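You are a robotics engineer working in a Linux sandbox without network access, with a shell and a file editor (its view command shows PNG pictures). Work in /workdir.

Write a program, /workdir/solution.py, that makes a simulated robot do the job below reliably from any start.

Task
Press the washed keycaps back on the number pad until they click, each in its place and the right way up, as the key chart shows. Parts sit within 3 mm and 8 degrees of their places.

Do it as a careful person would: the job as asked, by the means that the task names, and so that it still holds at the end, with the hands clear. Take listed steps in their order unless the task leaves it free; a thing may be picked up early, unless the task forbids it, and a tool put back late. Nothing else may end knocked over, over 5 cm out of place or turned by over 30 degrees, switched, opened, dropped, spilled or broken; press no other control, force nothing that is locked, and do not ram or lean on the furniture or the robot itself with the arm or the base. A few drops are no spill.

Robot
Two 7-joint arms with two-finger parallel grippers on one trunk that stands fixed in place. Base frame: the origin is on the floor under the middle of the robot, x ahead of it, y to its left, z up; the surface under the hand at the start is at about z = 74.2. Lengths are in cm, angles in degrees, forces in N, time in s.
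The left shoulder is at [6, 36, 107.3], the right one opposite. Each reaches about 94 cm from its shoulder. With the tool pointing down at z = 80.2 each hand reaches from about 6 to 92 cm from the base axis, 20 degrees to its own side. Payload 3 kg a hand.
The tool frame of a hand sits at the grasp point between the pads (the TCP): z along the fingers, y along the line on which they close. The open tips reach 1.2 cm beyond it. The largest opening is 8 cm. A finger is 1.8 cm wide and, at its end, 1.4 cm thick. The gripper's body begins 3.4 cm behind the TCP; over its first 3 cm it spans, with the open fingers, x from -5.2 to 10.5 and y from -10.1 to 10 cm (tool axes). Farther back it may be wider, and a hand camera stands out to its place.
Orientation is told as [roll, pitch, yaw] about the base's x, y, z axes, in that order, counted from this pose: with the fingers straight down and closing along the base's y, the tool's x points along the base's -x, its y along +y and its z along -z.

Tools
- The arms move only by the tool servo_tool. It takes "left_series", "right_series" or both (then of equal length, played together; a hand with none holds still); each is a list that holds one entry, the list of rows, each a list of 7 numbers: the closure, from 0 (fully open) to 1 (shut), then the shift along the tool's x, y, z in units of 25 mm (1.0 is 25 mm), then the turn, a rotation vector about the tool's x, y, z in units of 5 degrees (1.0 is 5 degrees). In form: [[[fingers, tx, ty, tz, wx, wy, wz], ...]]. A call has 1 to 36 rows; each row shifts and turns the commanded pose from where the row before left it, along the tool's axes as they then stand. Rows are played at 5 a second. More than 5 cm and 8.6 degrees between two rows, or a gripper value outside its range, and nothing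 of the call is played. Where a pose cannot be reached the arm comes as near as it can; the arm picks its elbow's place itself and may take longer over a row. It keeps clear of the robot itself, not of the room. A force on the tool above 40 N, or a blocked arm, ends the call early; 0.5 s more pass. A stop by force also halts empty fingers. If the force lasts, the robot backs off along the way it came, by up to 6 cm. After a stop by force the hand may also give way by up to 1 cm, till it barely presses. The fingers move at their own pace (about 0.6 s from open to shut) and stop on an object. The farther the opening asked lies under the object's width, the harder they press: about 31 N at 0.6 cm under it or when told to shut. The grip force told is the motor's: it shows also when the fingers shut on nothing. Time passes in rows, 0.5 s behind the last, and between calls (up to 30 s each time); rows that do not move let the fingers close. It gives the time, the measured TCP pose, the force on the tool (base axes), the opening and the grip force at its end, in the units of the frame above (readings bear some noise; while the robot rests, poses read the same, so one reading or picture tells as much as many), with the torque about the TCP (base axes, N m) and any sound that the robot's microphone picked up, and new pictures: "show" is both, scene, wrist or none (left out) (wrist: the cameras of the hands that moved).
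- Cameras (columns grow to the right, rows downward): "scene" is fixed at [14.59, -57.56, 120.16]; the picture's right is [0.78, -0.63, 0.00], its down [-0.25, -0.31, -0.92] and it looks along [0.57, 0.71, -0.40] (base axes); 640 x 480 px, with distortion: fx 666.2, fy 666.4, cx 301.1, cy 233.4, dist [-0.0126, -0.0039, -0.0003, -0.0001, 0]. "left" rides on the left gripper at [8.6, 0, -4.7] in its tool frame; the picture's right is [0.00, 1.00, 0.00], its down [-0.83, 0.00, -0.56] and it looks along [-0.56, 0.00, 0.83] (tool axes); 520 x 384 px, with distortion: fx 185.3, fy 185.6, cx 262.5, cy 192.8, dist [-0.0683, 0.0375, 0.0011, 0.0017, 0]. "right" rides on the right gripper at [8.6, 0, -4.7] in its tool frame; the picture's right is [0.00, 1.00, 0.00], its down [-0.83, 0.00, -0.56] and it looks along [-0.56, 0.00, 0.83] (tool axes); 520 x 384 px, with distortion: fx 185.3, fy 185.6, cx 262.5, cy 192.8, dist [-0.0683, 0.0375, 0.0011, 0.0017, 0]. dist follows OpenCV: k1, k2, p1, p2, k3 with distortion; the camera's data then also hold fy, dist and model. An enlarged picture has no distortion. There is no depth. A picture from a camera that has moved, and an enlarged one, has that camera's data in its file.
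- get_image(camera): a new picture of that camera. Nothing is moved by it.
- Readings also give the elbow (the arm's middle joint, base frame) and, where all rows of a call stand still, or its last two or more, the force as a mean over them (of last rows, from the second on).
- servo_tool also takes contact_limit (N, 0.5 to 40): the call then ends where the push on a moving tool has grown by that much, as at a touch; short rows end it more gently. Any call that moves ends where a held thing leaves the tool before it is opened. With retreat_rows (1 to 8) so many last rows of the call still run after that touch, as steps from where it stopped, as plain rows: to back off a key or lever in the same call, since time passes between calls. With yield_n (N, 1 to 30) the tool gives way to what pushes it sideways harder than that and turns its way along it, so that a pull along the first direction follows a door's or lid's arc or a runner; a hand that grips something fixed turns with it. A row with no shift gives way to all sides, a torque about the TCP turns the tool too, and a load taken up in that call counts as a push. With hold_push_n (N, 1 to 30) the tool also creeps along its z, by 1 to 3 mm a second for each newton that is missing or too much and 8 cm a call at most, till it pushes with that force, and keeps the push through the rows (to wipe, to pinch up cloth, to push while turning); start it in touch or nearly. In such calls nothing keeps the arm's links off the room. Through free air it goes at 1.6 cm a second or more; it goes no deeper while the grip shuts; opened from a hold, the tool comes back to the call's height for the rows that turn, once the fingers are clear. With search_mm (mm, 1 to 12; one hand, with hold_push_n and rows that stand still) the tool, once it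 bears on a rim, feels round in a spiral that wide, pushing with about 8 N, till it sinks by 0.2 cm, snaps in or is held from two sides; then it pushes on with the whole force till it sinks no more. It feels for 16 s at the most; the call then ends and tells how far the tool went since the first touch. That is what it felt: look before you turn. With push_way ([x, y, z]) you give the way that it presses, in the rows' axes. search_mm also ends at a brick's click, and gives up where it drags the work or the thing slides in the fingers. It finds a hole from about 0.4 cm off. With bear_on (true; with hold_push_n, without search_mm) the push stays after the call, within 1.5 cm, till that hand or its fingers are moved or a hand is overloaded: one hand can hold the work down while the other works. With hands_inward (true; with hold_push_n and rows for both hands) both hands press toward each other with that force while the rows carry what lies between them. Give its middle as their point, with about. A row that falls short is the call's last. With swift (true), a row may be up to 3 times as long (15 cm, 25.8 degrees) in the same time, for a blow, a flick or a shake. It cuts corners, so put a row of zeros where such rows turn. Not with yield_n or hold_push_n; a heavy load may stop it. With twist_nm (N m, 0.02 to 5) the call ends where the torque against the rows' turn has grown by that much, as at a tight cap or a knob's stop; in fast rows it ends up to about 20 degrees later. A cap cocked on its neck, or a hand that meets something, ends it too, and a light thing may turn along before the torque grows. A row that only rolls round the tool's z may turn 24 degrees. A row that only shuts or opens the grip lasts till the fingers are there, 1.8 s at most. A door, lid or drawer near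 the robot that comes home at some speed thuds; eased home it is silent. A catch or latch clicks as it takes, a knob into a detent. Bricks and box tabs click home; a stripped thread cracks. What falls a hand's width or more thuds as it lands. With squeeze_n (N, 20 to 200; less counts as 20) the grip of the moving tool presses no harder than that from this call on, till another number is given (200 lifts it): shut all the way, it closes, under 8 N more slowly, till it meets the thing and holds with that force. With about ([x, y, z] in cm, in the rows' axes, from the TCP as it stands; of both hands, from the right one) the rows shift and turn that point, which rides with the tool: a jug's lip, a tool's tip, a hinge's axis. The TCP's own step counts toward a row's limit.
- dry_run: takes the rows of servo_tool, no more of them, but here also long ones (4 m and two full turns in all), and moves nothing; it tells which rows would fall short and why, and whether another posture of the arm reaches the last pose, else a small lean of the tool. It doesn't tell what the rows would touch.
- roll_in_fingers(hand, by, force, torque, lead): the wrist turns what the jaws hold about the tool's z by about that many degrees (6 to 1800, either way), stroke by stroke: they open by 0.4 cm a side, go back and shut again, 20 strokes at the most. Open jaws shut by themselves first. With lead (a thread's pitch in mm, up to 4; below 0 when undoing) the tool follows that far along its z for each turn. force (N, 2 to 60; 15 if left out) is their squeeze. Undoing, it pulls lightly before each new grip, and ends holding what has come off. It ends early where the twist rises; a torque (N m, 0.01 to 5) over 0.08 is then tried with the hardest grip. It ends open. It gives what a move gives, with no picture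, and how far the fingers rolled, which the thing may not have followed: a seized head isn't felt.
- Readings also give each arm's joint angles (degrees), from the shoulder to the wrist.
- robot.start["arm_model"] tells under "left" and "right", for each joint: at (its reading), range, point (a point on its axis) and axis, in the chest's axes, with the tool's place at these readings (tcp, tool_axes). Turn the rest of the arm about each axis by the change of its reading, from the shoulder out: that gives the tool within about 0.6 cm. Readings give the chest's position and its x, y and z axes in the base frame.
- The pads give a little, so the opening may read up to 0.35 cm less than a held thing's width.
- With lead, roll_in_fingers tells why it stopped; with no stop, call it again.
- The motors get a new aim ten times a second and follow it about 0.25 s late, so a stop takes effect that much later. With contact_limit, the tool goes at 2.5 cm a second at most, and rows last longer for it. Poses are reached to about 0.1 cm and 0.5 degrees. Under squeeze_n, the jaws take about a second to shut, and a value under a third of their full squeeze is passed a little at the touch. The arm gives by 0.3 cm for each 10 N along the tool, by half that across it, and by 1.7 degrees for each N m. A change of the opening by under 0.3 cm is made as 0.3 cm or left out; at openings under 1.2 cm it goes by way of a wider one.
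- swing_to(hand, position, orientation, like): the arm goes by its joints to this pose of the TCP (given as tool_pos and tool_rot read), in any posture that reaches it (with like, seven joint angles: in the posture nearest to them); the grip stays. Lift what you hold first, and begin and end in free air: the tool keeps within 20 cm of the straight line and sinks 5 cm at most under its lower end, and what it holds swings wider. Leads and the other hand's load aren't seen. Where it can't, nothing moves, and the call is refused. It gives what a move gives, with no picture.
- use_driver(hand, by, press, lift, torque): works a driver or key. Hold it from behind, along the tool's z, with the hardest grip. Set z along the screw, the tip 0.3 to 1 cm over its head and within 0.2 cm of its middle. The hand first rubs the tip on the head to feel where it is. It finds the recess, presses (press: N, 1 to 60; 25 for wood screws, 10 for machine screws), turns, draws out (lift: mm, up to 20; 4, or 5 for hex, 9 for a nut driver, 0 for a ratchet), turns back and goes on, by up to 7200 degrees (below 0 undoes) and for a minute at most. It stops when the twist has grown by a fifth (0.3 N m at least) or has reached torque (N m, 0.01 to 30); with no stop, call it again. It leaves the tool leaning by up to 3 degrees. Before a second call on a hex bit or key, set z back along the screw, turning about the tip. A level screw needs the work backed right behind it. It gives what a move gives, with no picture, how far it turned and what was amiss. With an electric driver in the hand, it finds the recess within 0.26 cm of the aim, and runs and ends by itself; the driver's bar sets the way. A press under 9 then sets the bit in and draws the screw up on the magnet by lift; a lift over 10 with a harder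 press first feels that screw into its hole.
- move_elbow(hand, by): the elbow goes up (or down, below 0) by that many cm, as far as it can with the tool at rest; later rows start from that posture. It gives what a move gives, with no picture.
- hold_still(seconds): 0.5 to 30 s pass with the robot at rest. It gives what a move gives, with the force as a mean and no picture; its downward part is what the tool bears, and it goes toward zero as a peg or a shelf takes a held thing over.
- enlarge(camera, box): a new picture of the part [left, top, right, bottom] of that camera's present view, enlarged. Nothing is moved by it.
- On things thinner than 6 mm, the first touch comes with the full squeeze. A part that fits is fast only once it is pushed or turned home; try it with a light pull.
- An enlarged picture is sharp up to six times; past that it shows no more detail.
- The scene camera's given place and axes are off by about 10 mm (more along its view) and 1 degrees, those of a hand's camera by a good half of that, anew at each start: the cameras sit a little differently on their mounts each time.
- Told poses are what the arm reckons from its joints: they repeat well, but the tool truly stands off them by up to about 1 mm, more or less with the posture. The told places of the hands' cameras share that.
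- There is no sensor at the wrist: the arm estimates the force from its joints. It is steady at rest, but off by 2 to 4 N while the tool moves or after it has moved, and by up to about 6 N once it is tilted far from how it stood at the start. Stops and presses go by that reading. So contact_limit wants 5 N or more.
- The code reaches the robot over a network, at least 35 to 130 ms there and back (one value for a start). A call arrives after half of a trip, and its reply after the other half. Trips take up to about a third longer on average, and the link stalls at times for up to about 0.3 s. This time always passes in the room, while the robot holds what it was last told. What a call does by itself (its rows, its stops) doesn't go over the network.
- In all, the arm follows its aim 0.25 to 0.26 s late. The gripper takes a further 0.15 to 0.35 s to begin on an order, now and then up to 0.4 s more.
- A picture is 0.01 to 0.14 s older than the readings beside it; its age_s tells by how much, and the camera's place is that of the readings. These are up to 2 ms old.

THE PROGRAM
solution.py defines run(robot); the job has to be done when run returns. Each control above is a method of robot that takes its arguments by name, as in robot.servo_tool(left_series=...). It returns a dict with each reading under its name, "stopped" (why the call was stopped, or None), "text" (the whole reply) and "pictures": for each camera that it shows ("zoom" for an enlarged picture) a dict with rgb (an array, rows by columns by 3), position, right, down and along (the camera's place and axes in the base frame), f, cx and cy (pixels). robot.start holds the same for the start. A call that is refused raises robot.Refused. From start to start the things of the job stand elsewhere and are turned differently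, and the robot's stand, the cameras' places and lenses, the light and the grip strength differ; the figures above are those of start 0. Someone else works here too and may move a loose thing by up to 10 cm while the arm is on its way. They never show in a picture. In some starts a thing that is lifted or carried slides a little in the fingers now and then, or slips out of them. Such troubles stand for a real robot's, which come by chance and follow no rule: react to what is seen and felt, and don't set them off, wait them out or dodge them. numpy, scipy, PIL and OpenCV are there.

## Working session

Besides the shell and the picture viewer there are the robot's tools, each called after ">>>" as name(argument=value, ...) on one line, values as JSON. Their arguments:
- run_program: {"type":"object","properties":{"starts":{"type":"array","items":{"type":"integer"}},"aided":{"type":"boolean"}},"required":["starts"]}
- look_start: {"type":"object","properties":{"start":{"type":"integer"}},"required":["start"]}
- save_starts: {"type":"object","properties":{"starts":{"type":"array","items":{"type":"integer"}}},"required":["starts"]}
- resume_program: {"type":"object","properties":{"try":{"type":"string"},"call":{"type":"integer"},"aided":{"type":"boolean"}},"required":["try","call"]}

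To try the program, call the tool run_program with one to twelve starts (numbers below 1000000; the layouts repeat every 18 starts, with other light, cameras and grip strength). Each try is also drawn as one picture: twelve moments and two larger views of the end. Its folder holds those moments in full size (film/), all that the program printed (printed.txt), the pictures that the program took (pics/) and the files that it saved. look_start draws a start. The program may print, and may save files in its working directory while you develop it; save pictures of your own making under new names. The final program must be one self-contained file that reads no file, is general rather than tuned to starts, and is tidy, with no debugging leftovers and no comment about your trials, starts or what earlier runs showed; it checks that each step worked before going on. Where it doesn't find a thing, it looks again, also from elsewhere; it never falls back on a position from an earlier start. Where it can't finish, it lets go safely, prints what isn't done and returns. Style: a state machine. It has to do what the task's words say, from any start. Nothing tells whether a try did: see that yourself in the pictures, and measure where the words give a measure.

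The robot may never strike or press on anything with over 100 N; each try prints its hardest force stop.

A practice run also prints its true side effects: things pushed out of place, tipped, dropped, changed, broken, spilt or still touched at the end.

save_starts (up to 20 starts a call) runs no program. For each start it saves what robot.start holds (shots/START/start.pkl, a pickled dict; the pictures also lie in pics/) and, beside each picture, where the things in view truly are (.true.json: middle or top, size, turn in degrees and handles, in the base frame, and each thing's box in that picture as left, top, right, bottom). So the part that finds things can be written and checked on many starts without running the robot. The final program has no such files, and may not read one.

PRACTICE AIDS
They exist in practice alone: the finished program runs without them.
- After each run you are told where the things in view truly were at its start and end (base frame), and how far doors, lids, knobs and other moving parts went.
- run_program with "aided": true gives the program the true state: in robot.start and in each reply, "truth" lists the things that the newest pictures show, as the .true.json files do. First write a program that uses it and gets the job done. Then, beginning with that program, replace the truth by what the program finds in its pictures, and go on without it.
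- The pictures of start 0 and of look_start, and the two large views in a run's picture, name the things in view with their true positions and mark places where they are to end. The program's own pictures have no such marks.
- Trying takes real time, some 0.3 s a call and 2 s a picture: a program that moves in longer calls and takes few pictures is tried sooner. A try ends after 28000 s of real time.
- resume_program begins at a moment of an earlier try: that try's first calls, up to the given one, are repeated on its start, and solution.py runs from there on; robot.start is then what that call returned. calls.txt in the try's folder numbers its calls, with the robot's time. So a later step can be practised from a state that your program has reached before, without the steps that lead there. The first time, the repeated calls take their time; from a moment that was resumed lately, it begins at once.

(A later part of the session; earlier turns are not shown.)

```bash
cd /workdir && ls && wc -l src/*.py && cat mk.sh && cat src/a_head.py src/b_geometry.py src/c_view.py
```

```text
base.py
blob1.py
cal1.py
ch1.py
ch2.py
ch3.py
chk1.py
chk2.py
cls1.py
dbg.py
dev.py
e1.py
e2.py
e3.py
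e4.py
exp_common.py
g2.pkl
geo1.py
geo2.py
geo3.py
lay.pkl
lay1.py
leg1.py
legends_gray.pkl
lk.py
mk.sh
mont.py
mounts0.pkl
pics
plan1.py
plan2.py
res.py
runs
shape1.py
shape2.py
shots
show.sh
solution.py
src
start0
t1.py
t2.py
t3.py
tab.py
truth.pkl
v
vw.py
x0.npy
   74 src/a_head.py
   56 src/a_legends.py
   85 src/b_geometry.py
  216 src/c_view.py
  119 src/d_caps.py
   88 src/d_find.py
  248 src/f_arm.py
   96 src/g_plan.py
  376 src/h_job.py
 1358 total
# usage: mk.sh [experiment.py] -> solution.py with debugging; mk.sh final -> clean
if [ "$1" = final ]; then cat src/*.py | grep -v '#DBG$' > solution.py; else cat src/*.py dbg.py $1 > solution.py; fi
python3 -c "import ast;ast.parse(open('solution.py').read())" && wc -l solution.py
"""Press the loose keycaps back onto the number pad.

Lengths are in cm, angles in degrees. The axes of the pad and of a cap: x toward
the top of the legend, y to its left, z up. The pad's origin is the middle of its
key grid, level with the red sliders; a cap's origin is the middle of its rim.
A hand pose is (x, y, z, roll, pitch, yaw), with the yaw unwrapped.
"""
import base64
import copy
import itertools
import zlib
from collections import Counter, namedtuple

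import cv2
import numpy as np
from scipy import ndimage
from scipy.spatial.transform import Rotation

# The key chart: row and column of the middle of each key.
CHART = {
    "numlock": (0, 0), "slash": (0, 1), "star": (0, 2), "minus": (0, 3),
    "seven": (1, 0), "eight": (1, 1), "nine": (1, 2), "plus": (1.5, 3),
    "four": (2, 0), "five": (2, 1), "six": (2, 2),
    "one": (3, 0), "two": (3, 1), "three": (3, 2), "enter": (3.5, 3),
    "zero": (4, 0.5), "point": (4, 2),
}
FITTED = "numlock"
KEYS = [key for key in CHART if key != FITTED]
# In this order all but the last three have room for the fingers beside them.
ORDER = ["zero", "point", "star", "three", "six", "four", "enter", "minus",
         "slash", "one", "five", "nine", "seven", "plus", "two", "eight"]
PITCH = 1.905
SLOT = {key: np.array([(2 - row) * PITCH, (1.5 - column) * PITCH, 0.0])
        for key, (row, column) in CHART.items()}

# Shapes of the parts.
CAP_HEIGHT, TOP_INSET, CAP_CORNER = 1.25, 0.23, 0.125
CAP_HALF = {key: np.array([0.9, 0.9]) for key in CHART}
CAP_HALF.update(plus=np.array([1.852, 0.9]), enter=np.array([1.852, 0.9]),
                zero=np.array([0.9, 1.852]))
CAP_PROFILE = ((0, 0), (0.5, 0), (1.19, 0.18), (CAP_HEIGHT, TOP_INSET))  # height and inset
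LEGEND_HEIGHT = 1.27
SEAT = -0.065  # a seated cap's rim
GRIP_HEIGHT, DEEP_GRIP = 0.28, 0.17  # of the fingers' ends over a cap's rim
SLIDER_HALF = 0.364
STEM_HALF, STEM_HEIGHT = 0.21, 0.38
PAD_BOX = ((-5.65, 6.85), (-4.75, 4.75), (-2.0, CAP_HEIGHT))
STEM_BOX = ((-STEM_HALF, STEM_HALF), (-STEM_HALF, STEM_HALF), (0, STEM_HEIGHT))
SPOT_BOX = ((-1.5, 1.5), (-1.5, 1.5), (0, 1.8))
SLIDER_HEIGHT = 2.02  # over the mat
BOARD_LEAN, BOARD_PITCH, BOARD_GRID_MIDDLE = 30.0, 4.7, 13.0
STAND = ((0, -15, 0), (0, 15, 0), (20, -15, 0), (20, 15, 0), (16, -15, 27), (16, 15, 27))
TABLE = 74.2  # about; measured anew at the pad

# The robot, in the tool's axes.
TIP, FINGER_HALF, FINGER_THICK, FULL_OPENING = 1.2, 0.9, 1.4, 8.0
HAND_BOXES = (((-3.3, 3.3), (-10.3, 10.3), (-11.0, -3.4)),  # gripper
              ((3.3, 10.8), (-2.2, 2.2), (-9.0, -3.0)),  # camera
              ((-5.0, 5.0), (-5.0, 5.0), (-26.0, -11.0)))  # wrist
ARM_LENGTH, WRIST_OFFSET, WRIST_TO_TCP = 71.9, 8.8, 20.7
ROW_UNITS = np.array([2.5, 2.5, 2.5, 5.0, 5.0, 5.0])
MOST_ROWS, MOST_ZOOM = 36, 6
SPARE_REACH, SPARE_GAP = 0.5, 0.6
CRUISE_HEIGHT = 6.3  # of the TCP over the table

LOOK_LIFT = 4.8  # of the hand over a cap that it looks at
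SLACK = 0.7  # of the open fingers around a cap
LOW_RELEASE = 0.3  # of a cap's rim over the sliders
MOST_PRESS = 30.0  # N
SIDE_GIVE = 0.04  # cm for each N

EDGE_NOISE = 0.8  # pixels
LEGEND_NOISE = 0.15  # of its contrast
LEAST_MATCH = 0.9


# ---------------------------------------------------------------- geometry

FINGERS_DOWN = np.diag([-1.0, 1.0, -1.0])


def frame(position=(0, 0, 0), rotation=np.eye(3)):
    matrix = np.eye(4)
    matrix[:3, :3], matrix[:3, 3] = rotation, position
    return matrix


def euler(roll, pitch, yaw):
    return Rotation.from_euler("xyz", [roll, pitch, yaw], degrees=True).as_matrix()


def level(position, yaw):
    return frame(position, euler(0, 0, yaw))


def nudge(change):
    """The frame for a shift and a rotation vector."""
    return frame(change[:3], Rotation.from_rotvec(change[3:], degrees=True).as_matrix())


def difference(first, second):
    """The nudge that takes the first frame to the second, in the axes of the first."""
    step = inverse(first) @ second
    return np.r_[step[:3, 3], Rotation.from_matrix(step[:3, :3]).as_rotvec(degrees=True)]


def inverse(matrix):
    return frame(-matrix[:3, 3] @ matrix[:3, :3], matrix[:3, :3].T)


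def apply(matrix, points):
    return np.asarray(points, float) @ matrix[:3, :3].T + matrix[:3, 3]


def tool_frame(pose):
    return frame(pose[:3], euler(*pose[3:]) @ FINGERS_DOWN)


def tool_pose(matrix, near_yaw):
    angles = Rotation.from_matrix(matrix[:3, :3] @ FINGERS_DOWN).as_euler("xyz", degrees=True)
    return np.r_[matrix[:3, 3], angles[:2], near_yaw + wrap(angles[2] - near_yaw)]


def wrap(angle):
    return (angle + 180.0) % 360.0 - 180.0


def heading(vector):
    return np.degrees(np.arctan2(vector[1], vector[0]))


def direction(angle):
    return np.array([np.cos(np.radians(angle)), np.sin(np.radians(angle)), 0.0])


def tilt_of(matrix):
    return np.degrees(np.arccos(np.clip(matrix[2, 2], -1, 1)))


def apart(first, second):
    """Distance seen from above."""
    return float(np.hypot(first[0] - second[0], first[1] - second[1]))


def corners(box):
    return np.array(list(itertools.product(*box)), float)


def cap_vertices(key):
    points = []
    for height, inset in CAP_PROFILE:
        for quarter in range(4):
            middle = np.sign(direction(45 + 90 * quarter)[:2]) * (CAP_HALF[key] - inset - CAP_CORNER)
            for angle in (0, 30, 60, 90):
                points.append([*(middle + CAP_CORNER * direction(90 * quarter + angle)[:2]), height])
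    return np.array(points)


CAP_SHAPE = {key: cap_vertices(key) for key in CHART}


# ---------------------------------------------------------------- pictures and fitting

def camera_frame(picture):
    axes = np.stack([picture["right"], picture["down"], picture["along"]], axis=1)
    return frame(picture["position"], Rotation.from_matrix(axes).as_matrix())


class View:
    """An undistorted picture; mount leads from the camera's told frame to its true one."""

    def __init__(self, picture, told, mount):
        self.rgb = picture["rgb"].astype(np.float32)
        self.told = told
        self.pose = self.told @ mount
        self.focal = float(picture["f"])
        self.centre = np.array([picture["cx"], picture["cy"]], float)
        self.size = np.array(self.rgb.shape[1::-1])
        smooth = cv2.GaussianBlur(self.rgb, (0, 0), 0.8)
        self.red = smooth[..., 0] - smooth[..., 1:].max(axis=2)
        self.tone = 16.0 * np.sqrt(smooth + 4.0)
        self.grey = smooth.mean(axis=2)
        self.hidden = np.zeros(self.rgb.shape[:2], np.uint8)

    def seen(self, thing):
        """A frame of the base, in the camera's axes."""
        return inverse(self.pose) @ thing

    def pixels(self, seen, points):
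        local = apply(seen, points)
        return local[..., :2] / np.maximum(local[..., 2:], 0.1) * self.focal + self.centre

    def project(self, points):
        return self.pixels(inverse(self.pose), points)

    def scale(self, seen):
        """Pixels for each cm at a thing."""
        return self.focal / max(seen[2, 3], 1.0)

    def on_plane(self, pixels, height):
        rays = np.c_[(pixels - self.centre) / self.focal, np.ones(len(pixels))] @ self.pose[:3, :3].T
        origin = self.pose[:3, 3]
        return origin + rays * ((height - origin[2]) / rays[:, 2:])

    def hide(self, points, margin=3):
        """Rule out the pixels behind a convex body."""
        hull = cv2.convexHull(np.clip(self.project(points), -5000, 5000).astype(np.int32))
        cv2.fillConvexPoly(self.hidden, hull, 1)
        cv2.polylines(self.hidden, [hull], True, 1, 2 * margin)

    def shows(self, pixels, margin=2):
        inside = ((pixels >= margin) & (pixels < self.size - 1 - margin)).all(axis=-1)
        index = np.clip(np.round(pixels), 0, self.size - 1).astype(int)
        return inside & (self.hidden[index[..., 1], index[..., 0]] == 0)


def sample(image, pixels):
    return cv2.remap(image, pixels.astype(np.float32), None, cv2.INTER_LINEAR,
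                     borderMode=cv2.BORDER_REPLICATE)


class Term:
    """What a picture tells of some points of a thing; called with the thing's frame, it gives the misfits."""

    def __init__(self, view, points, weights, pixels, expected, match=0.0):
        self.view, self.points, self.weights, self.pixels = view, points, weights, pixels
        self.expected, self.match = expected, match

    def __call__(self, seen):
        return ((self.view.pixels(seen, self.points) - self.pixels) * self.weights).sum(axis=1)

    def met(self, seen):
        return int((np.abs(self(seen)) < 2).sum())


def no_term(view):
    return Term(view, np.zeros((0, 3)), np.zeros((0, 2)), np.zeros((0, 2)), 0)


def edge_term(view, seen, points, normals, image, reach, least):
    """The strongest edges along the normals: falling ones in a plain image, any in a coloured one."""
    pixels = view.pixels(seen, points)
    shown = view.shows(pixels)
    if not shown.any():
        return no_term(view)
    points, pixels, normals = points[shown], pixels[shown], normals[shown]
    span = int(np.ceil(2 * max(reach * view.scale(seen), 1.5))) + 3
    steps = np.arange(-span, span + 1) / 2
    line = pixels[:, None] + normals[:, None] * steps[:, None]
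    along = np.c_[-normals[:, 1], normals[:, 0]][:, None]
    profile = sum(sample(image, line + side * along) for side in (-1.5, 0, 1.5)) / 3
    slope = profile[:, :-4] - profile[:, 4:]
    slope = slope if image.ndim == 2 else np.linalg.norm(slope, axis=2)
    peak = slope[:, 1:-1].argmax(axis=1) + 1
    before, best, after = (slope[np.arange(len(peak)), peak + k] for k in (-1, 0, 1))
    fine = 0.25 * (before - after) / np.minimum(before - 2 * best + after, -1e-6)
    good = (best > least) & (best >= before) & (best >= after)
    found = pixels + normals * (steps[peak + 2] + fine)[:, None]
    return Term(view, points[good], normals[good] / EDGE_NOISE, found[good], len(points))


def solve(misfits, start, spread, rounds=3):
    """Robust Gauss-Newton; each parameter has a prior of this spread around zero."""
    values, spread = np.array(start, float), np.asarray(spread, float)
    free = np.flatnonzero(spread > 0)
    for _ in range(rounds):
        misfit = misfits(values)
        slopes = np.stack([(misfits(values + 1e-2 * np.eye(len(values))[k]) - misfit) / 1e-2
                           for k in free], axis=1)
        weighted = slopes / (1.0 + misfit ** 2)[:, None]
        normal = weighted.T @ slopes + np.diag(spread[free] ** -2.0)
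        values[free] -= np.linalg.solve(normal, weighted.T @ misfit + values[free] / spread[free] ** 2)
    return values


def refine(guess, spread, views, features, reaches):
    """Fit a thing's frame; features(view, seen, reach) gives its misfit terms in a view."""
    change = np.zeros(6)
    for reach in reaches:
        terms = [(view.seen(guess), term) for view in views
                 for term in features(view, view.seen(guess @ nudge(change)), reach)]

        def misfits(values):
            step = nudge(values)
            return np.concatenate([term(seen @ step) for seen, term in terms])

        change = solve(misfits, change, spread)
    return guess @ nudge(change)


# ---------------------------------------------------------------- the pad

def slider_edges(view, seen, reach, keys=KEYS):
    """The outlines of the red sliders, where their stems don't stand before them."""
    if not keys:
        return no_term(view)
    sides = np.array([direction(angle) for angle in (0, 90, 180, 270)]).repeat(6, axis=0)
    tangents = np.c_[-sides[:, 1], sides[:, 0], sides[:, 2]]
    outline = SLIDER_HALF * (sides + tangents * np.tile([-0.75, -0.5, -0.2, 0.2, 0.5, 0.75], 4)[:, None])
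    slots = np.array([SLOT[key] for key in keys]).repeat(len(outline), axis=0)
    outline, sides, tangents = (np.tile(each, (len(keys), 1)) for each in (outline, sides, tangents))
    rays = inverse(seen)[:3, 3] - slots - outline
    passing = outline[:, None] + (rays / rays[:, 2:])[:, None] * np.linspace(0, STEM_HEIGHT, 6)[:, None]
    clear = np.linalg.norm(passing[..., :2], axis=2).min(axis=1) > STEM_HALF + 0.07
    points, sides, tangents = (slots + outline)[clear], sides[clear], tangents[clear]
    pixels = view.pixels(seen, points)
    along = view.pixels(seen, points + 0.01 * tangents) - pixels
    normals = np.c_[along[:, 1], -along[:, 0]] / np.linalg.norm(along, axis=1)[:, None]
    normals *= np.sign(((view.pixels(seen, points + 0.01 * sides) - pixels) * normals).sum(axis=1))[:, None]
    return edge_term(view, seen, points, normals, view.red, reach, 6.0)


def red_spots(view):
    """The middles of the red spots in a picture, in pixels."""
    smooth = cv2.GaussianBlur(view.rgb, (0, 0), 1.0)
    red, green, blue = smooth.transpose(2, 0, 1)
    mask = (view.red > 12) & (red > 1.35 * np.maximum(green, blue)) & (green - blue < 0.2 * (red - blue))
    mask = cv2.morphologyEx((mask & (view.hidden == 0)).astype(np.uint8), cv2.MORPH_CLOSE, np.ones((3, 3)))
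    _, _, stats, middles = cv2.connectedComponentsWithStats(mask)
    areas = stats[1:, cv2.CC_STAT_AREA]
    large = areas > 0.25 * np.median(areas[areas >= 6]) if (areas >= 6).any() else areas >= 6
    return middles[1:][large]


def match_grid(view, height, yaws):
    """Lay the key grid over the red spots: (sliders met, the pad's frame as this view has it)."""
    spots = red_spots(view)
    if len(spots) < 3:
        return 0, None
    grid = np.array([SLOT[key][:2] for key in KEYS])
    best = (np.inf,)
    for level_z in height + np.arange(-1.5, 1.6, 0.5):
        found = view.on_plane(spots, level_z + 0.1)[:, :2]
        anchors = found[np.argsort(np.linalg.norm(found - np.median(found, axis=0), axis=1))[:3]]
        for yaw in yaws:
            turned = grid @ euler(0, 0, yaw)[:2, :2].T
            shifts = (anchors[:, None] - turned).reshape(-1, 2)
            gaps = np.linalg.norm((shifts[:, None] + turned)[:, :, None] - found, axis=3)
            cost = np.minimum(gaps.min(axis=2), 0.6).sum(axis=1)
            if cost.min() < best[0]:
                best = (cost.min(), gaps[cost.argmin()], level([*shifts[cost.argmin()], level_z], yaw))
    _, gaps, guess = best
    met = gaps.min(axis=1) < 0.6
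    points = np.c_[grid[met], np.full(met.sum(), 0.1)]
    targets = spots[gaps.argmin(axis=1)[met]]
    seen = view.seen(guess)
    change = solve(lambda values: (view.pixels(seen @ nudge(values), points) - targets).ravel() / 3,
                   np.zeros(6), [1, 1, 1, 1, 1, 5], rounds=6)
    return int(met.sum()), guess @ nudge(change)


def fit_mount(views, sights):
    """From the pad as each view has it: the camera's mount, the pad's frame, the share of edges met."""
    def unpack(values):
        return nudge(values[:6]), first @ nudge(np.r_[values[6:9], 0, 0, values[9]])

    def seen_in(values):
        mount, pad = unpack(values)
        return [inverse(view.told @ mount) @ pad for view in views]

    first = level(sights[0][:3, 3], heading(sights[0][:, 0]))
    spread = [0.8, 0.8, 0.8, 1, 1, 1, 3, 3, 3, 5]
    grid = np.array([SLOT[key] for key in KEYS])
    targets = [view.project(apply(sight, grid)) for view, sight in zip(views, sights)]
    values = np.zeros(10)
    for noise in (60, 10, 2):
        values = solve(lambda v: np.concatenate([(view.pixels(seen, grid) - target).ravel() / noise
                                                 for view, seen, target in zip(views, seen_in(v), targets)]),
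                       values, spread, rounds=4)
    for reach in (0.15, 0.08, 0.06):
        terms = [slider_edges(view, seen, reach) for view, seen in zip(views, seen_in(values))]
        values = solve(lambda v: np.concatenate([term(seen) for term, seen in zip(terms, seen_in(v))]),
                       values, spread)
    met = sum(term.met(seen) for term, seen in zip(terms, seen_in(values)))
    return *unpack(values), met / max(sum(term.expected for term in terms), 1)
```

```bash
cd /workdir && cat src/d_caps.py src/d_find.py; cut -c1-200 src/a_legends.py | head -40
```

```text
# ---------------------------------------------------------------- the caps

def legend_image(key, dots):
    """A legend with so many dots to the cm, and the place of each dot on the cap."""
    bits = np.unpackbits(np.frombuffer(zlib.decompress(base64.b64decode(LEGEND_BITS)), np.uint8))
    bitmap = bits.reshape(len(CHART), 220, 136)[list(CHART).index(key)].astype(np.float32)
    bitmap = (bitmap if CAP_HALF[key][0] > 1 else bitmap[46:-46])[:, 4:-4]
    image = cv2.resize(bitmap, None, fx=dots / 100, fy=dots / 100, interpolation=cv2.INTER_AREA)
    return image, plane_grid(image.shape, dots, LEGEND_HEIGHT)


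def plane_grid(shape, dots, height):
    """Points of a level plane in rows that run to the right, the first row foremost."""
    x, y = np.meshgrid(*(((count - 1) / 2 - np.arange(count)) / dots for count in shape), indexing="ij")
    return np.dstack([x, y, np.full(x.shape, height)])


LEGEND_DOTS, COARSE_DOTS = 50, 25
LEGENDS = {key: legend_image(key, LEGEND_DOTS) for key in CHART}
COARSE_LEGENDS = {key: cv2.GaussianBlur(legend_image(key, COARSE_DOTS)[0], (0, 0), 1.0) for key in CHART}


def legend_term(view, seen, reach, key, shift=(0, 0, 0)):
    """How a cap's legend lies against its print in the picture; match is their correlation."""
    legend, points = LEGENDS[key]
    points = points + shift
    pixels = view.pixels(seen, points)
    sight = points - inverse(seen)[:3, 3]
    blurred_with = points - shift + 0.04 * sight / np.maximum(-sight[..., 2:], 0.1)
    shown = view.shows(pixels) & (np.abs(blurred_with[..., :2]) < CAP_HALF[key] - TOP_INSET - 0.02).all(axis=2)
    if shown.mean() < 0.5:
        return no_term(view)
    blur = max(reach * LEGEND_DOTS / 2.5, 0.8)
    legend = cv2.GaussianBlur(legend, (0, 0), np.hypot(blur, LEGEND_DOTS / view.scale(seen)))
    image = cv2.GaussianBlur(sample(view.grey, pixels), (0, 0), blur)
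    near = shown & (ndimage.maximum_filter(legend, 9) > 0.1)
    if near.sum() < 50 or image[near].std() < 0.5:
        return no_term(view)
    match = float(np.corrcoef(image[near], legend[near])[0, 1])
    image = (image - image[near].mean()) / image[near].std() * legend[near].std() + legend[near].mean()
    slope = np.stack(np.gradient(legend), axis=2)
    used = near & (np.linalg.norm(slope, axis=2) > 0.06 / blur)
    used[1::2], used[:, 1::2] = False, False
    stretch = np.stack(np.gradient(pixels, axis=(0, 1)), axis=2)[used]
    slope = np.linalg.solve(stretch, slope[used][..., None])[..., 0]
    found = pixels[used] - slope * ((image - legend)[used] / (slope ** 2).sum(axis=1))[:, None]
    return Term(view, points[used], slope / LEGEND_NOISE, found, int(used.sum()), match)


def outline_term(view, seen, reach, vertices):
    """The outline of a convex body."""
    pixels = view.pixels(seen, vertices)
    hull = cv2.convexHull(pixels.astype(np.float32), returnPoints=False)[:, 0]
    points, normals = [], []
    for first, second in zip(hull, np.roll(hull, -1)):
        along = pixels[second] - pixels[first]
        length = np.linalg.norm(along)
        count = int(round(length / view.scale(seen) / 0.05))
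        for share in (np.arange(count) + 0.5) / max(count, 1):
            points.append(vertices[first] + share * (vertices[second] - vertices[first]))
            normals.append([along[1] / length, -along[0] / length])
    return edge_term(view, seen, np.reshape(points, (-1, 3)), np.reshape(normals, (-1, 2)), view.tone, reach, 4.0)


def fit_cap(view, key, guess, spread, reaches=(0.15, 0.1, 0.06, 0.04, 0.03, 0.03)):
    """A cap's frame from its legend and outline, and how well the legend matches."""
    def features(view, seen, reach):
        return [legend_term(view, seen, reach, key), outline_term(view, seen, reach, CAP_SHAPE[key])]

    place = refine(guess, spread, [view], features, reaches)
    return place, legend_term(view, view.seen(place), 0.03, key).match


def legend_guesses(view, keys, around, radius, turns):
    """Where each legend fits best near this frame, in its plane: (correlation, key, frame), best first."""
    size = int(2 * (radius + 1.2) * COARSE_DOTS)
    grid = plane_grid((size, size), COARSE_DOTS, LEGEND_HEIGHT)
    smooth = cv2.GaussianBlur(view.grey, (0, 0), max(0.4 * view.scale(view.seen(around)) / COARSE_DOTS, 0.1))
    kernel = cv2.getStructuringElement(cv2.MORPH_ELLIPSE, (9, 9))
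    best = {}
    for turn in turns:
        turned = around @ level([0, 0, 0], turn)
        pixels = view.pixels(view.seen(turned), grid)
        print_only = cv2.morphologyEx(sample(smooth, pixels), cv2.MORPH_TOPHAT, kernel) * view.shows(pixels)
        print_only = cv2.GaussianBlur(print_only, (0, 0), 0.9)
        for key in keys:
            legend = COARSE_LEGENDS[key]
            scores = cv2.matchTemplate(print_only, legend, cv2.TM_CCOEFF_NORMED)
            scores *= cv2.matchTemplate(print_only, legend, cv2.TM_CCORR) > 4 * legend.sum()
            _, score, _, (column, row) = cv2.minMaxLoc(scores)
            if key not in best or score > best[key][0]:
                shift = ((size - np.array(legend.shape)) / 2 - [row, column]) / COARSE_DOTS
                best[key] = (score, key, turned @ frame([*shift, 0]))
    return sorted(best.values(), key=lambda guess: -guess[0])


def read_cap(view, keys, around, radius, spread, turns=range(0, 360, 8)):
    """Which of these caps lies near this frame, legend up: (key, frame), or (None, None)."""
    fits = [(*fit_cap(view, key, guess, spread), key)
            for score, key, guess in legend_guesses(view, keys, around, radius, turns)[:3] if score > 0.45]
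    place, match, key = max(fits, key=lambda fit: fit[1], default=(None, 0, None))
    return (key, place) if match > LEAST_MATCH else (None, None)


def fit_pad(view, guess, spread, seated, empty, reaches=(0.1, 0.06, 0.04, 0.03)):
    """The pad's frame from the legends of the seated caps and the bare sliders, and the points met."""
    low_view = copy.copy(view)
    low_view.hidden = view.hidden.copy()
    for key in set(CHART) - set(empty):
        low_view.hide(apply(guess, CAP_SHAPE[key] + SLOT[key]))

    def features(view, seen, reach):
        legends = [legend_term(view, seen, reach, key, SLOT[key] + [0, 0, SEAT]) for key in seated]
        return [slider_edges(low_view, seen, reach, empty), *(term for term in legends if term.match > 0.6)]

    pad = refine(guess, spread, [view], features, reaches)
    return pad, sum(term.met(view.seen(pad)) for term in features(view, view.seen(pad), 0.03))


# ---------------------------------------------------------------- finding things on the table

MAP_STEP = 0.25
MAP = np.stack(np.meshgrid(np.arange(30, 112, MAP_STEP), np.arange(-62, 66, MAP_STEP), indexing="ij"), axis=2)


def map_of(view, image, height):
    """A picture laid onto a level plane, and where it shows that plane."""
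    pixels = view.project(np.dstack([MAP, np.full(MAP.shape[:2], height)]))
    return sample(image, pixels), view.shows(pixels)


def spot_pad(view):
    """Where most of the sliders' red is: (how much, its place)."""
    red, green, blue = view.rgb.transpose(2, 0, 1)
    redness = np.clip((red - green - 2 * np.abs(green - blue)) / (red + 20), 0, 1)
    plan, shown = map_of(view, redness, TABLE + SLIDER_HEIGHT)
    amount = cv2.GaussianBlur(plan * shown, (0, 0), 2.5 / MAP_STEP)
    best = np.unravel_index(amount.argmax(), amount.shape)
    return float(amount[best]), np.r_[MAP[best], TABLE + SLIDER_HEIGHT]


def board_pattern():
    """Points on the chart's board in the axes of its stand, with their lightness and orange."""
    up, left = (each.ravel() for each in np.meshgrid(np.arange(0.4, 25, 0.94), np.arange(-14.1, 14.2, 0.94)))
    middle = np.c_[up - BOARD_GRID_MIDDLE, left] * PITCH / BOARD_PITCH
    looks = np.tile([1.0, 0.0], (len(up), 1))
    looks[(np.abs(middle) < [2.6 * PITCH, 2.12 * PITCH]).all(axis=1), 0] = 0.5
    for key in CHART:
        looks[(np.abs(middle - SLOT[key][:2]) < CAP_HALF[key] - 0.03).all(axis=1)] = (
            (0.5, 1.0) if key == "enter" else (0.0, 0.0))
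    lean = np.radians(BOARD_LEAN)
    return np.c_[up * np.sin(lean), left, up * np.cos(lean) + 0.2], looks


def find_chart(views, pad):
    """The stand's frame (its origin under the middle of the board's lower edge) and the match."""
    points, looks = board_pattern()
    images = []
    for view in views:
        light = np.log(cv2.GaussianBlur(view.rgb, (0, 0), 1.2) + 12)
        images.append(np.dstack([light.mean(axis=2), 0.7 * np.clip(light[..., 0] - light[..., 2] - 0.4, 0, 2)]))

    def matches(places, yaw, every):
        total = 0
        for view, image in zip(views, images):
            pixels = view.project(places[:, None] + points[::every] @ euler(0, 0, yaw).T)
            total = total + correlation(sample(image, pixels), looks[::every], view.shows(pixels), 0.5)
        return total / len(views)

    place, yaw = np.r_[pad[:2, 3] + [22, 0], TABLE], 0.0
    for reach, step, turn, turn_step, every in ((24, 2, 48, 8, 7), (3, 0.75, 9, 3, 2), (0.8, 0.2, 3, 1, 1)):
        shifts = np.arange(-reach, reach + step / 2, step)
        places = place + np.array(list(itertools.product(shifts, shifts, [0])))
        yaws = yaw + np.arange(-turn, turn + 1, turn_step)
        scores = np.array([matches(places, each, every) for each in yaws])
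        best = np.unravel_index(scores.argmax(), scores.shape)
        place, yaw = places[best[1]], yaws[best[0]]
    return level(place, yaw), float(scores[best])


def correlation(values, pattern, shown, least_shown):
    """Of each row of values (rows, points, channels) with the pattern, over the points shown."""
    weight = shown[..., None].astype(np.float32)
    count = np.maximum(weight.sum(axis=1, keepdims=True), 1)
    values, pattern = ((each - (each * weight).sum(axis=1, keepdims=True) / count) * weight
                       for each in (values, pattern))
    norm = np.sqrt((values ** 2).sum(axis=(1, 2)) * (pattern ** 2).sum(axis=(1, 2))) + 1e-6
    return (values * pattern).sum(axis=(1, 2)) / norm * np.minimum(shown.mean(axis=1) / least_shown, 1)


def loose_spots(view, table):
    """The places of the cap-sized spots that stand out from the table around them."""
    plan, shown = map_of(view, cv2.GaussianBlur(view.rgb, (0, 0), 0.6), table + CAP_HEIGHT / 2)
    around = cv2.medianBlur(plan.astype(np.uint8), 2 * int(3.5 / MAP_STEP) + 1)
    contrast = np.log((plan + 10) / (around + 10.0))
    unlike = np.abs(contrast).max(axis=2) > 0.25
    labels, count = ndimage.label(ndimage.binary_opening(
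        ndimage.binary_fill_holes(ndimage.binary_closing(unlike & shown)), np.ones((4, 4))))
    spots = []
    for label in range(1, count + 1):
        patch = labels == label
        if (2.2 < patch.sum() * MAP_STEP ** 2 < 24 and shown[ndimage.binary_dilation(patch)].all()
                and np.percentile(contrast[patch, 2], 15) < -0.2):
            spots.append(np.r_[MAP[patch].mean(axis=0), table])
    return spots

# The legends in the order of CHART: a bitmap of 220 by 136 dots for each, 100 dots to the cm.
LEGEND_BITS = """
eNrt3bGS3DaaAGBg4Vtc4DIudHAl7CNcqEA1eJV7BIcOppqcmmBCvcHOowjaCRT6DdaYUqBQUDk4uAwBB5BNEv8PqtktT0uaMf6yy/KnniYJgB
z8JAgQ0qJFixYPFoFQCyASBoDGHoNm6Ec0/oTZBLsC/5H/JLTsB3DMSi30TtnOFGB2nYv5Z+lHP0IXP0aXwYcJIoK38c0I3R6u4rUfQM3A9nA9
Agl0BFnBHQLxdgv4b1vA/sAQE8gCKAayBkaV0CXoIAgXS1BWRAQ8vi9BJvhlBuKJsCy+NLsJ9s2oxWeEMKvA7dcDaXJtFhA94TE1TalHYDH9dT
TCqD3wGImKNkE/QmpRvYout+Y9WKW7ay9M2INM3xbTeXLvJ0gNOdAg3k6gdP60F+/cBL24Tz8u3tsFPmSIpgAPgX8CLAaHv8OhrXzwCO4D2NNQ
HNwEMYMbjtbkox3LI0Y/l8dQYhk+xr577/ZlmoBPRSj3kEtd5kLO9ZMh14vI9ZKriuULnrLpv4RrbtqJ1aJFixYtWjy54BH3Gs8BMpwBlP8S0L
kzQLQPD7QG8/DAon544LF/eBA1PEBDPkfLVl+kZXfnaNnRPZKG/LhTe30IeCovBBFCTqLxJww6e1Chc4vqmhuBgXlxV9yM4yblpW9sCSlzvavA
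cQiv3ZJlpj/t1mDZ+wG03wbZg63o3TYoAo5Fqwou4OFruQMFlCCAMk3gQakLLQBoDKmiioLm+QaJ5iUYwtFd1BYtWrRo0eIJBcUdePYAQM8ALx
I8B33vBKC3rV7HGwDd7/EWQowRpAHxKIingYr5bj8on4gORuEuvcTdcYk/oSJKLbqIMhq0G6kE30dUT+/gfvB4B7NEEa9hn1XGK7hnMlK4ZylZ
g58QgcDvYJ50sG/tiYK7/jO5gPCc/NjOzRYtlpjPOqmHp/d0BmVoPBUsOxkcj8yIKwDcprzx0+AFgssaXkG4kBWoDVAY5MUmBATCHwWyAO5qYE
4h8F0BzKr0ywACxUDiLws8o+YZ6W40/G3wfTsdWrRo0aJFi8cXasgafYNvAVxrjy1afHZwXdxAGmC5/9MNN5gKGB+KLkDHh6IAHADmOQLHEFhq
Jbnkb/0M6dwmgb8P84+MMN8iyy8PAMj3GzO4PMR3BDeAnZ9g5iG+CYYhvvuDMxBktBBYdAMsD04VBu4RUAzkEzBtJRUEApu+oy/BMa+uimPJ44
/lu+JoB4hBFOURLYB8tCLsxFym+dYf95f8zXL9TMWeK8W0c6JFixYtWjzFkDhvqEBtgjwd1Dm2MvQPMDD8PJLXgH7LCzzgVNbQ4ywYlWtXAR61
iR96UvxYlNaH4jYPxeJDMZuHovGh9BvQbR5sPPlgWQ1bNXvM0W8Xh9ksjm2oymcbcPmcDLQu0pOBHVELZ4Htqv3zwP4yd0M8HnPgSfcgIFIp9s
/TvxNEw1+akF/3HCFdokT8EPcDvROkuhZ5jMhY5YF0fEi84pUPYyOOwgbxIco7dzGB6YTJA3/VBFqNIPcgE2hffGIPb8ZzIpAC+nE/DgCBYAmE
uxlEBWlPB3g2QTqWDE7tIR9tgtfjibYvjzzYeIZcYgMMBXSZai6Vqb7kWi1PxceLRTWKu0WLFi1atPirRPWqG+rUUTxUlCfQOMG18CtQ0oiepA
3fCXrKFA+MZQP0cKsIAgU7kqf16CBYmEpkAOlITlYA5P8REPTDg6jBHAEgceLDsSAAeRIbygNAgDkOXR3BXI2Cdgcrm+MBy9UIZoEbTNU+urX2
sdEc8rH0MDlBlX1M3YKEtoJcnhUweA/lqwHfgOpYNMzWx/IAYOHYcjGUKWiFkYIXFcezUh84Tauao6uD4sPpjU4fvErVo+QfbVBD4S0UiuZX+2
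xwCP4ICGIFEUFQPYTiNc8RnHh4MBvgOAIvDNgxEpUOCrbCHjahLqJ7ajIQ9K5GKkHcyKo7ImeBFi1atGjR4ukGrXNTi3NTX+WmBPccq9zD4M6m
xd1Rh5MRj5ORgLZaQ4Qp0A0CT0G3WOBsTeLsNffXEWiYAiqcV65AfwRs50BnAF3nL+IgjPkLAgnBwtsZYyED8CRCyBXlcFUeAoaBVk/NK+gwpG
b5G2iGqeHeAUjbvQZAY0BP3pU55lH81rP5lYf1B4Hhx/mpbiXMxHUNCjZ+Axt/zkvR+eIogFQc4vBJyFbP2+rMrm5UWXx1MPj60eMrDCoddFFi
1RCKDj/gfqSjIIcZrHgvyiQqFUC/pF7D1ReCQdBZCJ5ZMQDTM6hfEtz8uq8aT20XM0zlmiCO4Ocf8V0GO8MHp0qI8YOTGcxugnuL4DWGqxH0BG
m7CeQMnmTQcv6RNUj7gYGb9M/lBCRE7iKfdz1vmcXA4wJdpHka4f3hp59UtyS6+dz+L0L+UxKl+bulnf2Un/UWo6/J8Ei1hDDMcVy0xIhhrO/y
FppF39GiRYsWLcgxE7XII+Z2+Urg/lJwhvJQddYQl95kBeIB4Mts5Sx7WpXYsRXlvsgp9njO20d8dUBb+Y78o/0OadGixWPvCBZJ8rAim+qX1a
GGF5YBeASigpyYK4Kh+ITEn8jzpAdF1MsZXhEWFeneT6DUME/18htZyZ6DAR8JRL4VMcMur4YUmVczCC11x52cIIxg5/3wwshelcAHMBPQCvLL
xQeBrYADW+EZdAl/RA92LL8GDXY9/YUHByfylNTl4Qs9vBN+NYPUZAehJzsWJYlvll7O9yT8jairdlK0aNHiLLHy7h96lMo3QWCQm6AwdJuARv
7la/sGMAx8EwQGGdG7ojIgUBg6j8EhiAhotBgMBFaDhsBjD0HUgN57lRhUwOARdBjyY1IIFgLFwPITPAgaAseQl4NBgN7hlRjyuiwQPIIOQ84y
KwBP7Pb3IfqixX0TQD4F+JRCJ3/1GvSThsccxZDcn8czYIb96rvSIVD2OQJ9iYBU4A8BSz38/5saWQaeO7DTA+oMMt5huIegbmy8DsWXdnmu2n
IrO1qB24DUZf/zkKd+B1vZhA5AvuCAXc+buLZFEcboVZ7JqZgLycs819NcQHkJ2KgXyLvJ8/RQYKZzT+b3Ulu0aNGiRYunlpiuvh6mzwz8QeDk
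gZOPB9aGeMLlKUXuBPYA3sChkQKPphR4AKbAQzTFyjjpiIZFo2r4BJjDQCN80dHBoeTjm48Oloc4YkKcPz9TD/0K8He0H+PrpRVsv166NTxb4k
JGpe4Jrqiblaqszsrq+lEBvuRUr5fCxaDwqF+JR/1WLzlXt6Xqea4edWZqyJzhDGvI5FR1hrxCzAbYClicspxPgKsgryHDHQQrlrpTPoMsQSRQ
FSxLfamdeMVsxwqQGegCF1IxuzsEKkMo9lRebEJAICrweSsVFJvlGco9zUvGgGMZ4XoBlqEsj7yoDCixCqiRzBalvm/vT6hxt2jRokWLFqiXbH
Cfrnp+WXUD4atcbG2mEkdQiuNxZzPg7mjVYT1iXdEe7FePIMC3znJ/X0Jw9YRCogKP0si/baSR+lTYngl4DQTqv/d4mdVrWFEqvoQVpeItfiPz
FawohRMJhatB4Wr4BGgA7xEEUg2KVhDQLFYKT+SzAnrtddttQAkegwnemYDDOYgqMDWAox0broWJu4TTFiFgw+kBIBJQLxTXXHXO1dCtrfYb8L
nv8dXB4euHPXjJISsrBld3HZ5M9z2/xfhzWfcZXHlrRw5JJNXLTYYBmAbX9AJ0gp+I/4nvC0n2SlBvP3rhZpCplcYg/QKpDcVYgnjnolp+ZCfF
nQvyxsybleLKeXmz7NgAYgGHwUoJ4A2Ga4t+5Ap/R5+28hrDXQaz7Gk6lhK6PcDDd2JKLAWRgvzufhYUTNqWm2nRVCnFN0zvTn4XnVUvSu9aN6
VFixYtWvyVo3qSVD2NkhiqfiGeqWRtPiWP0jUECkOHgOIuLsPAj4DfMNxjuMKAHoJxj0qMW/wJg6HH8FUe1zVosAErF4P43Y/wjAKpp/hGgK+D
f8QXZlGlrP184XMY/OmAvsPjraS//14Y0pWgpF2mmxsgOobAcwSB/x6Lraj7IGy37IdVOgijDkIfhIawkzWAPf1MUBtQ7NgExbH4DBYB/xgXCB
```

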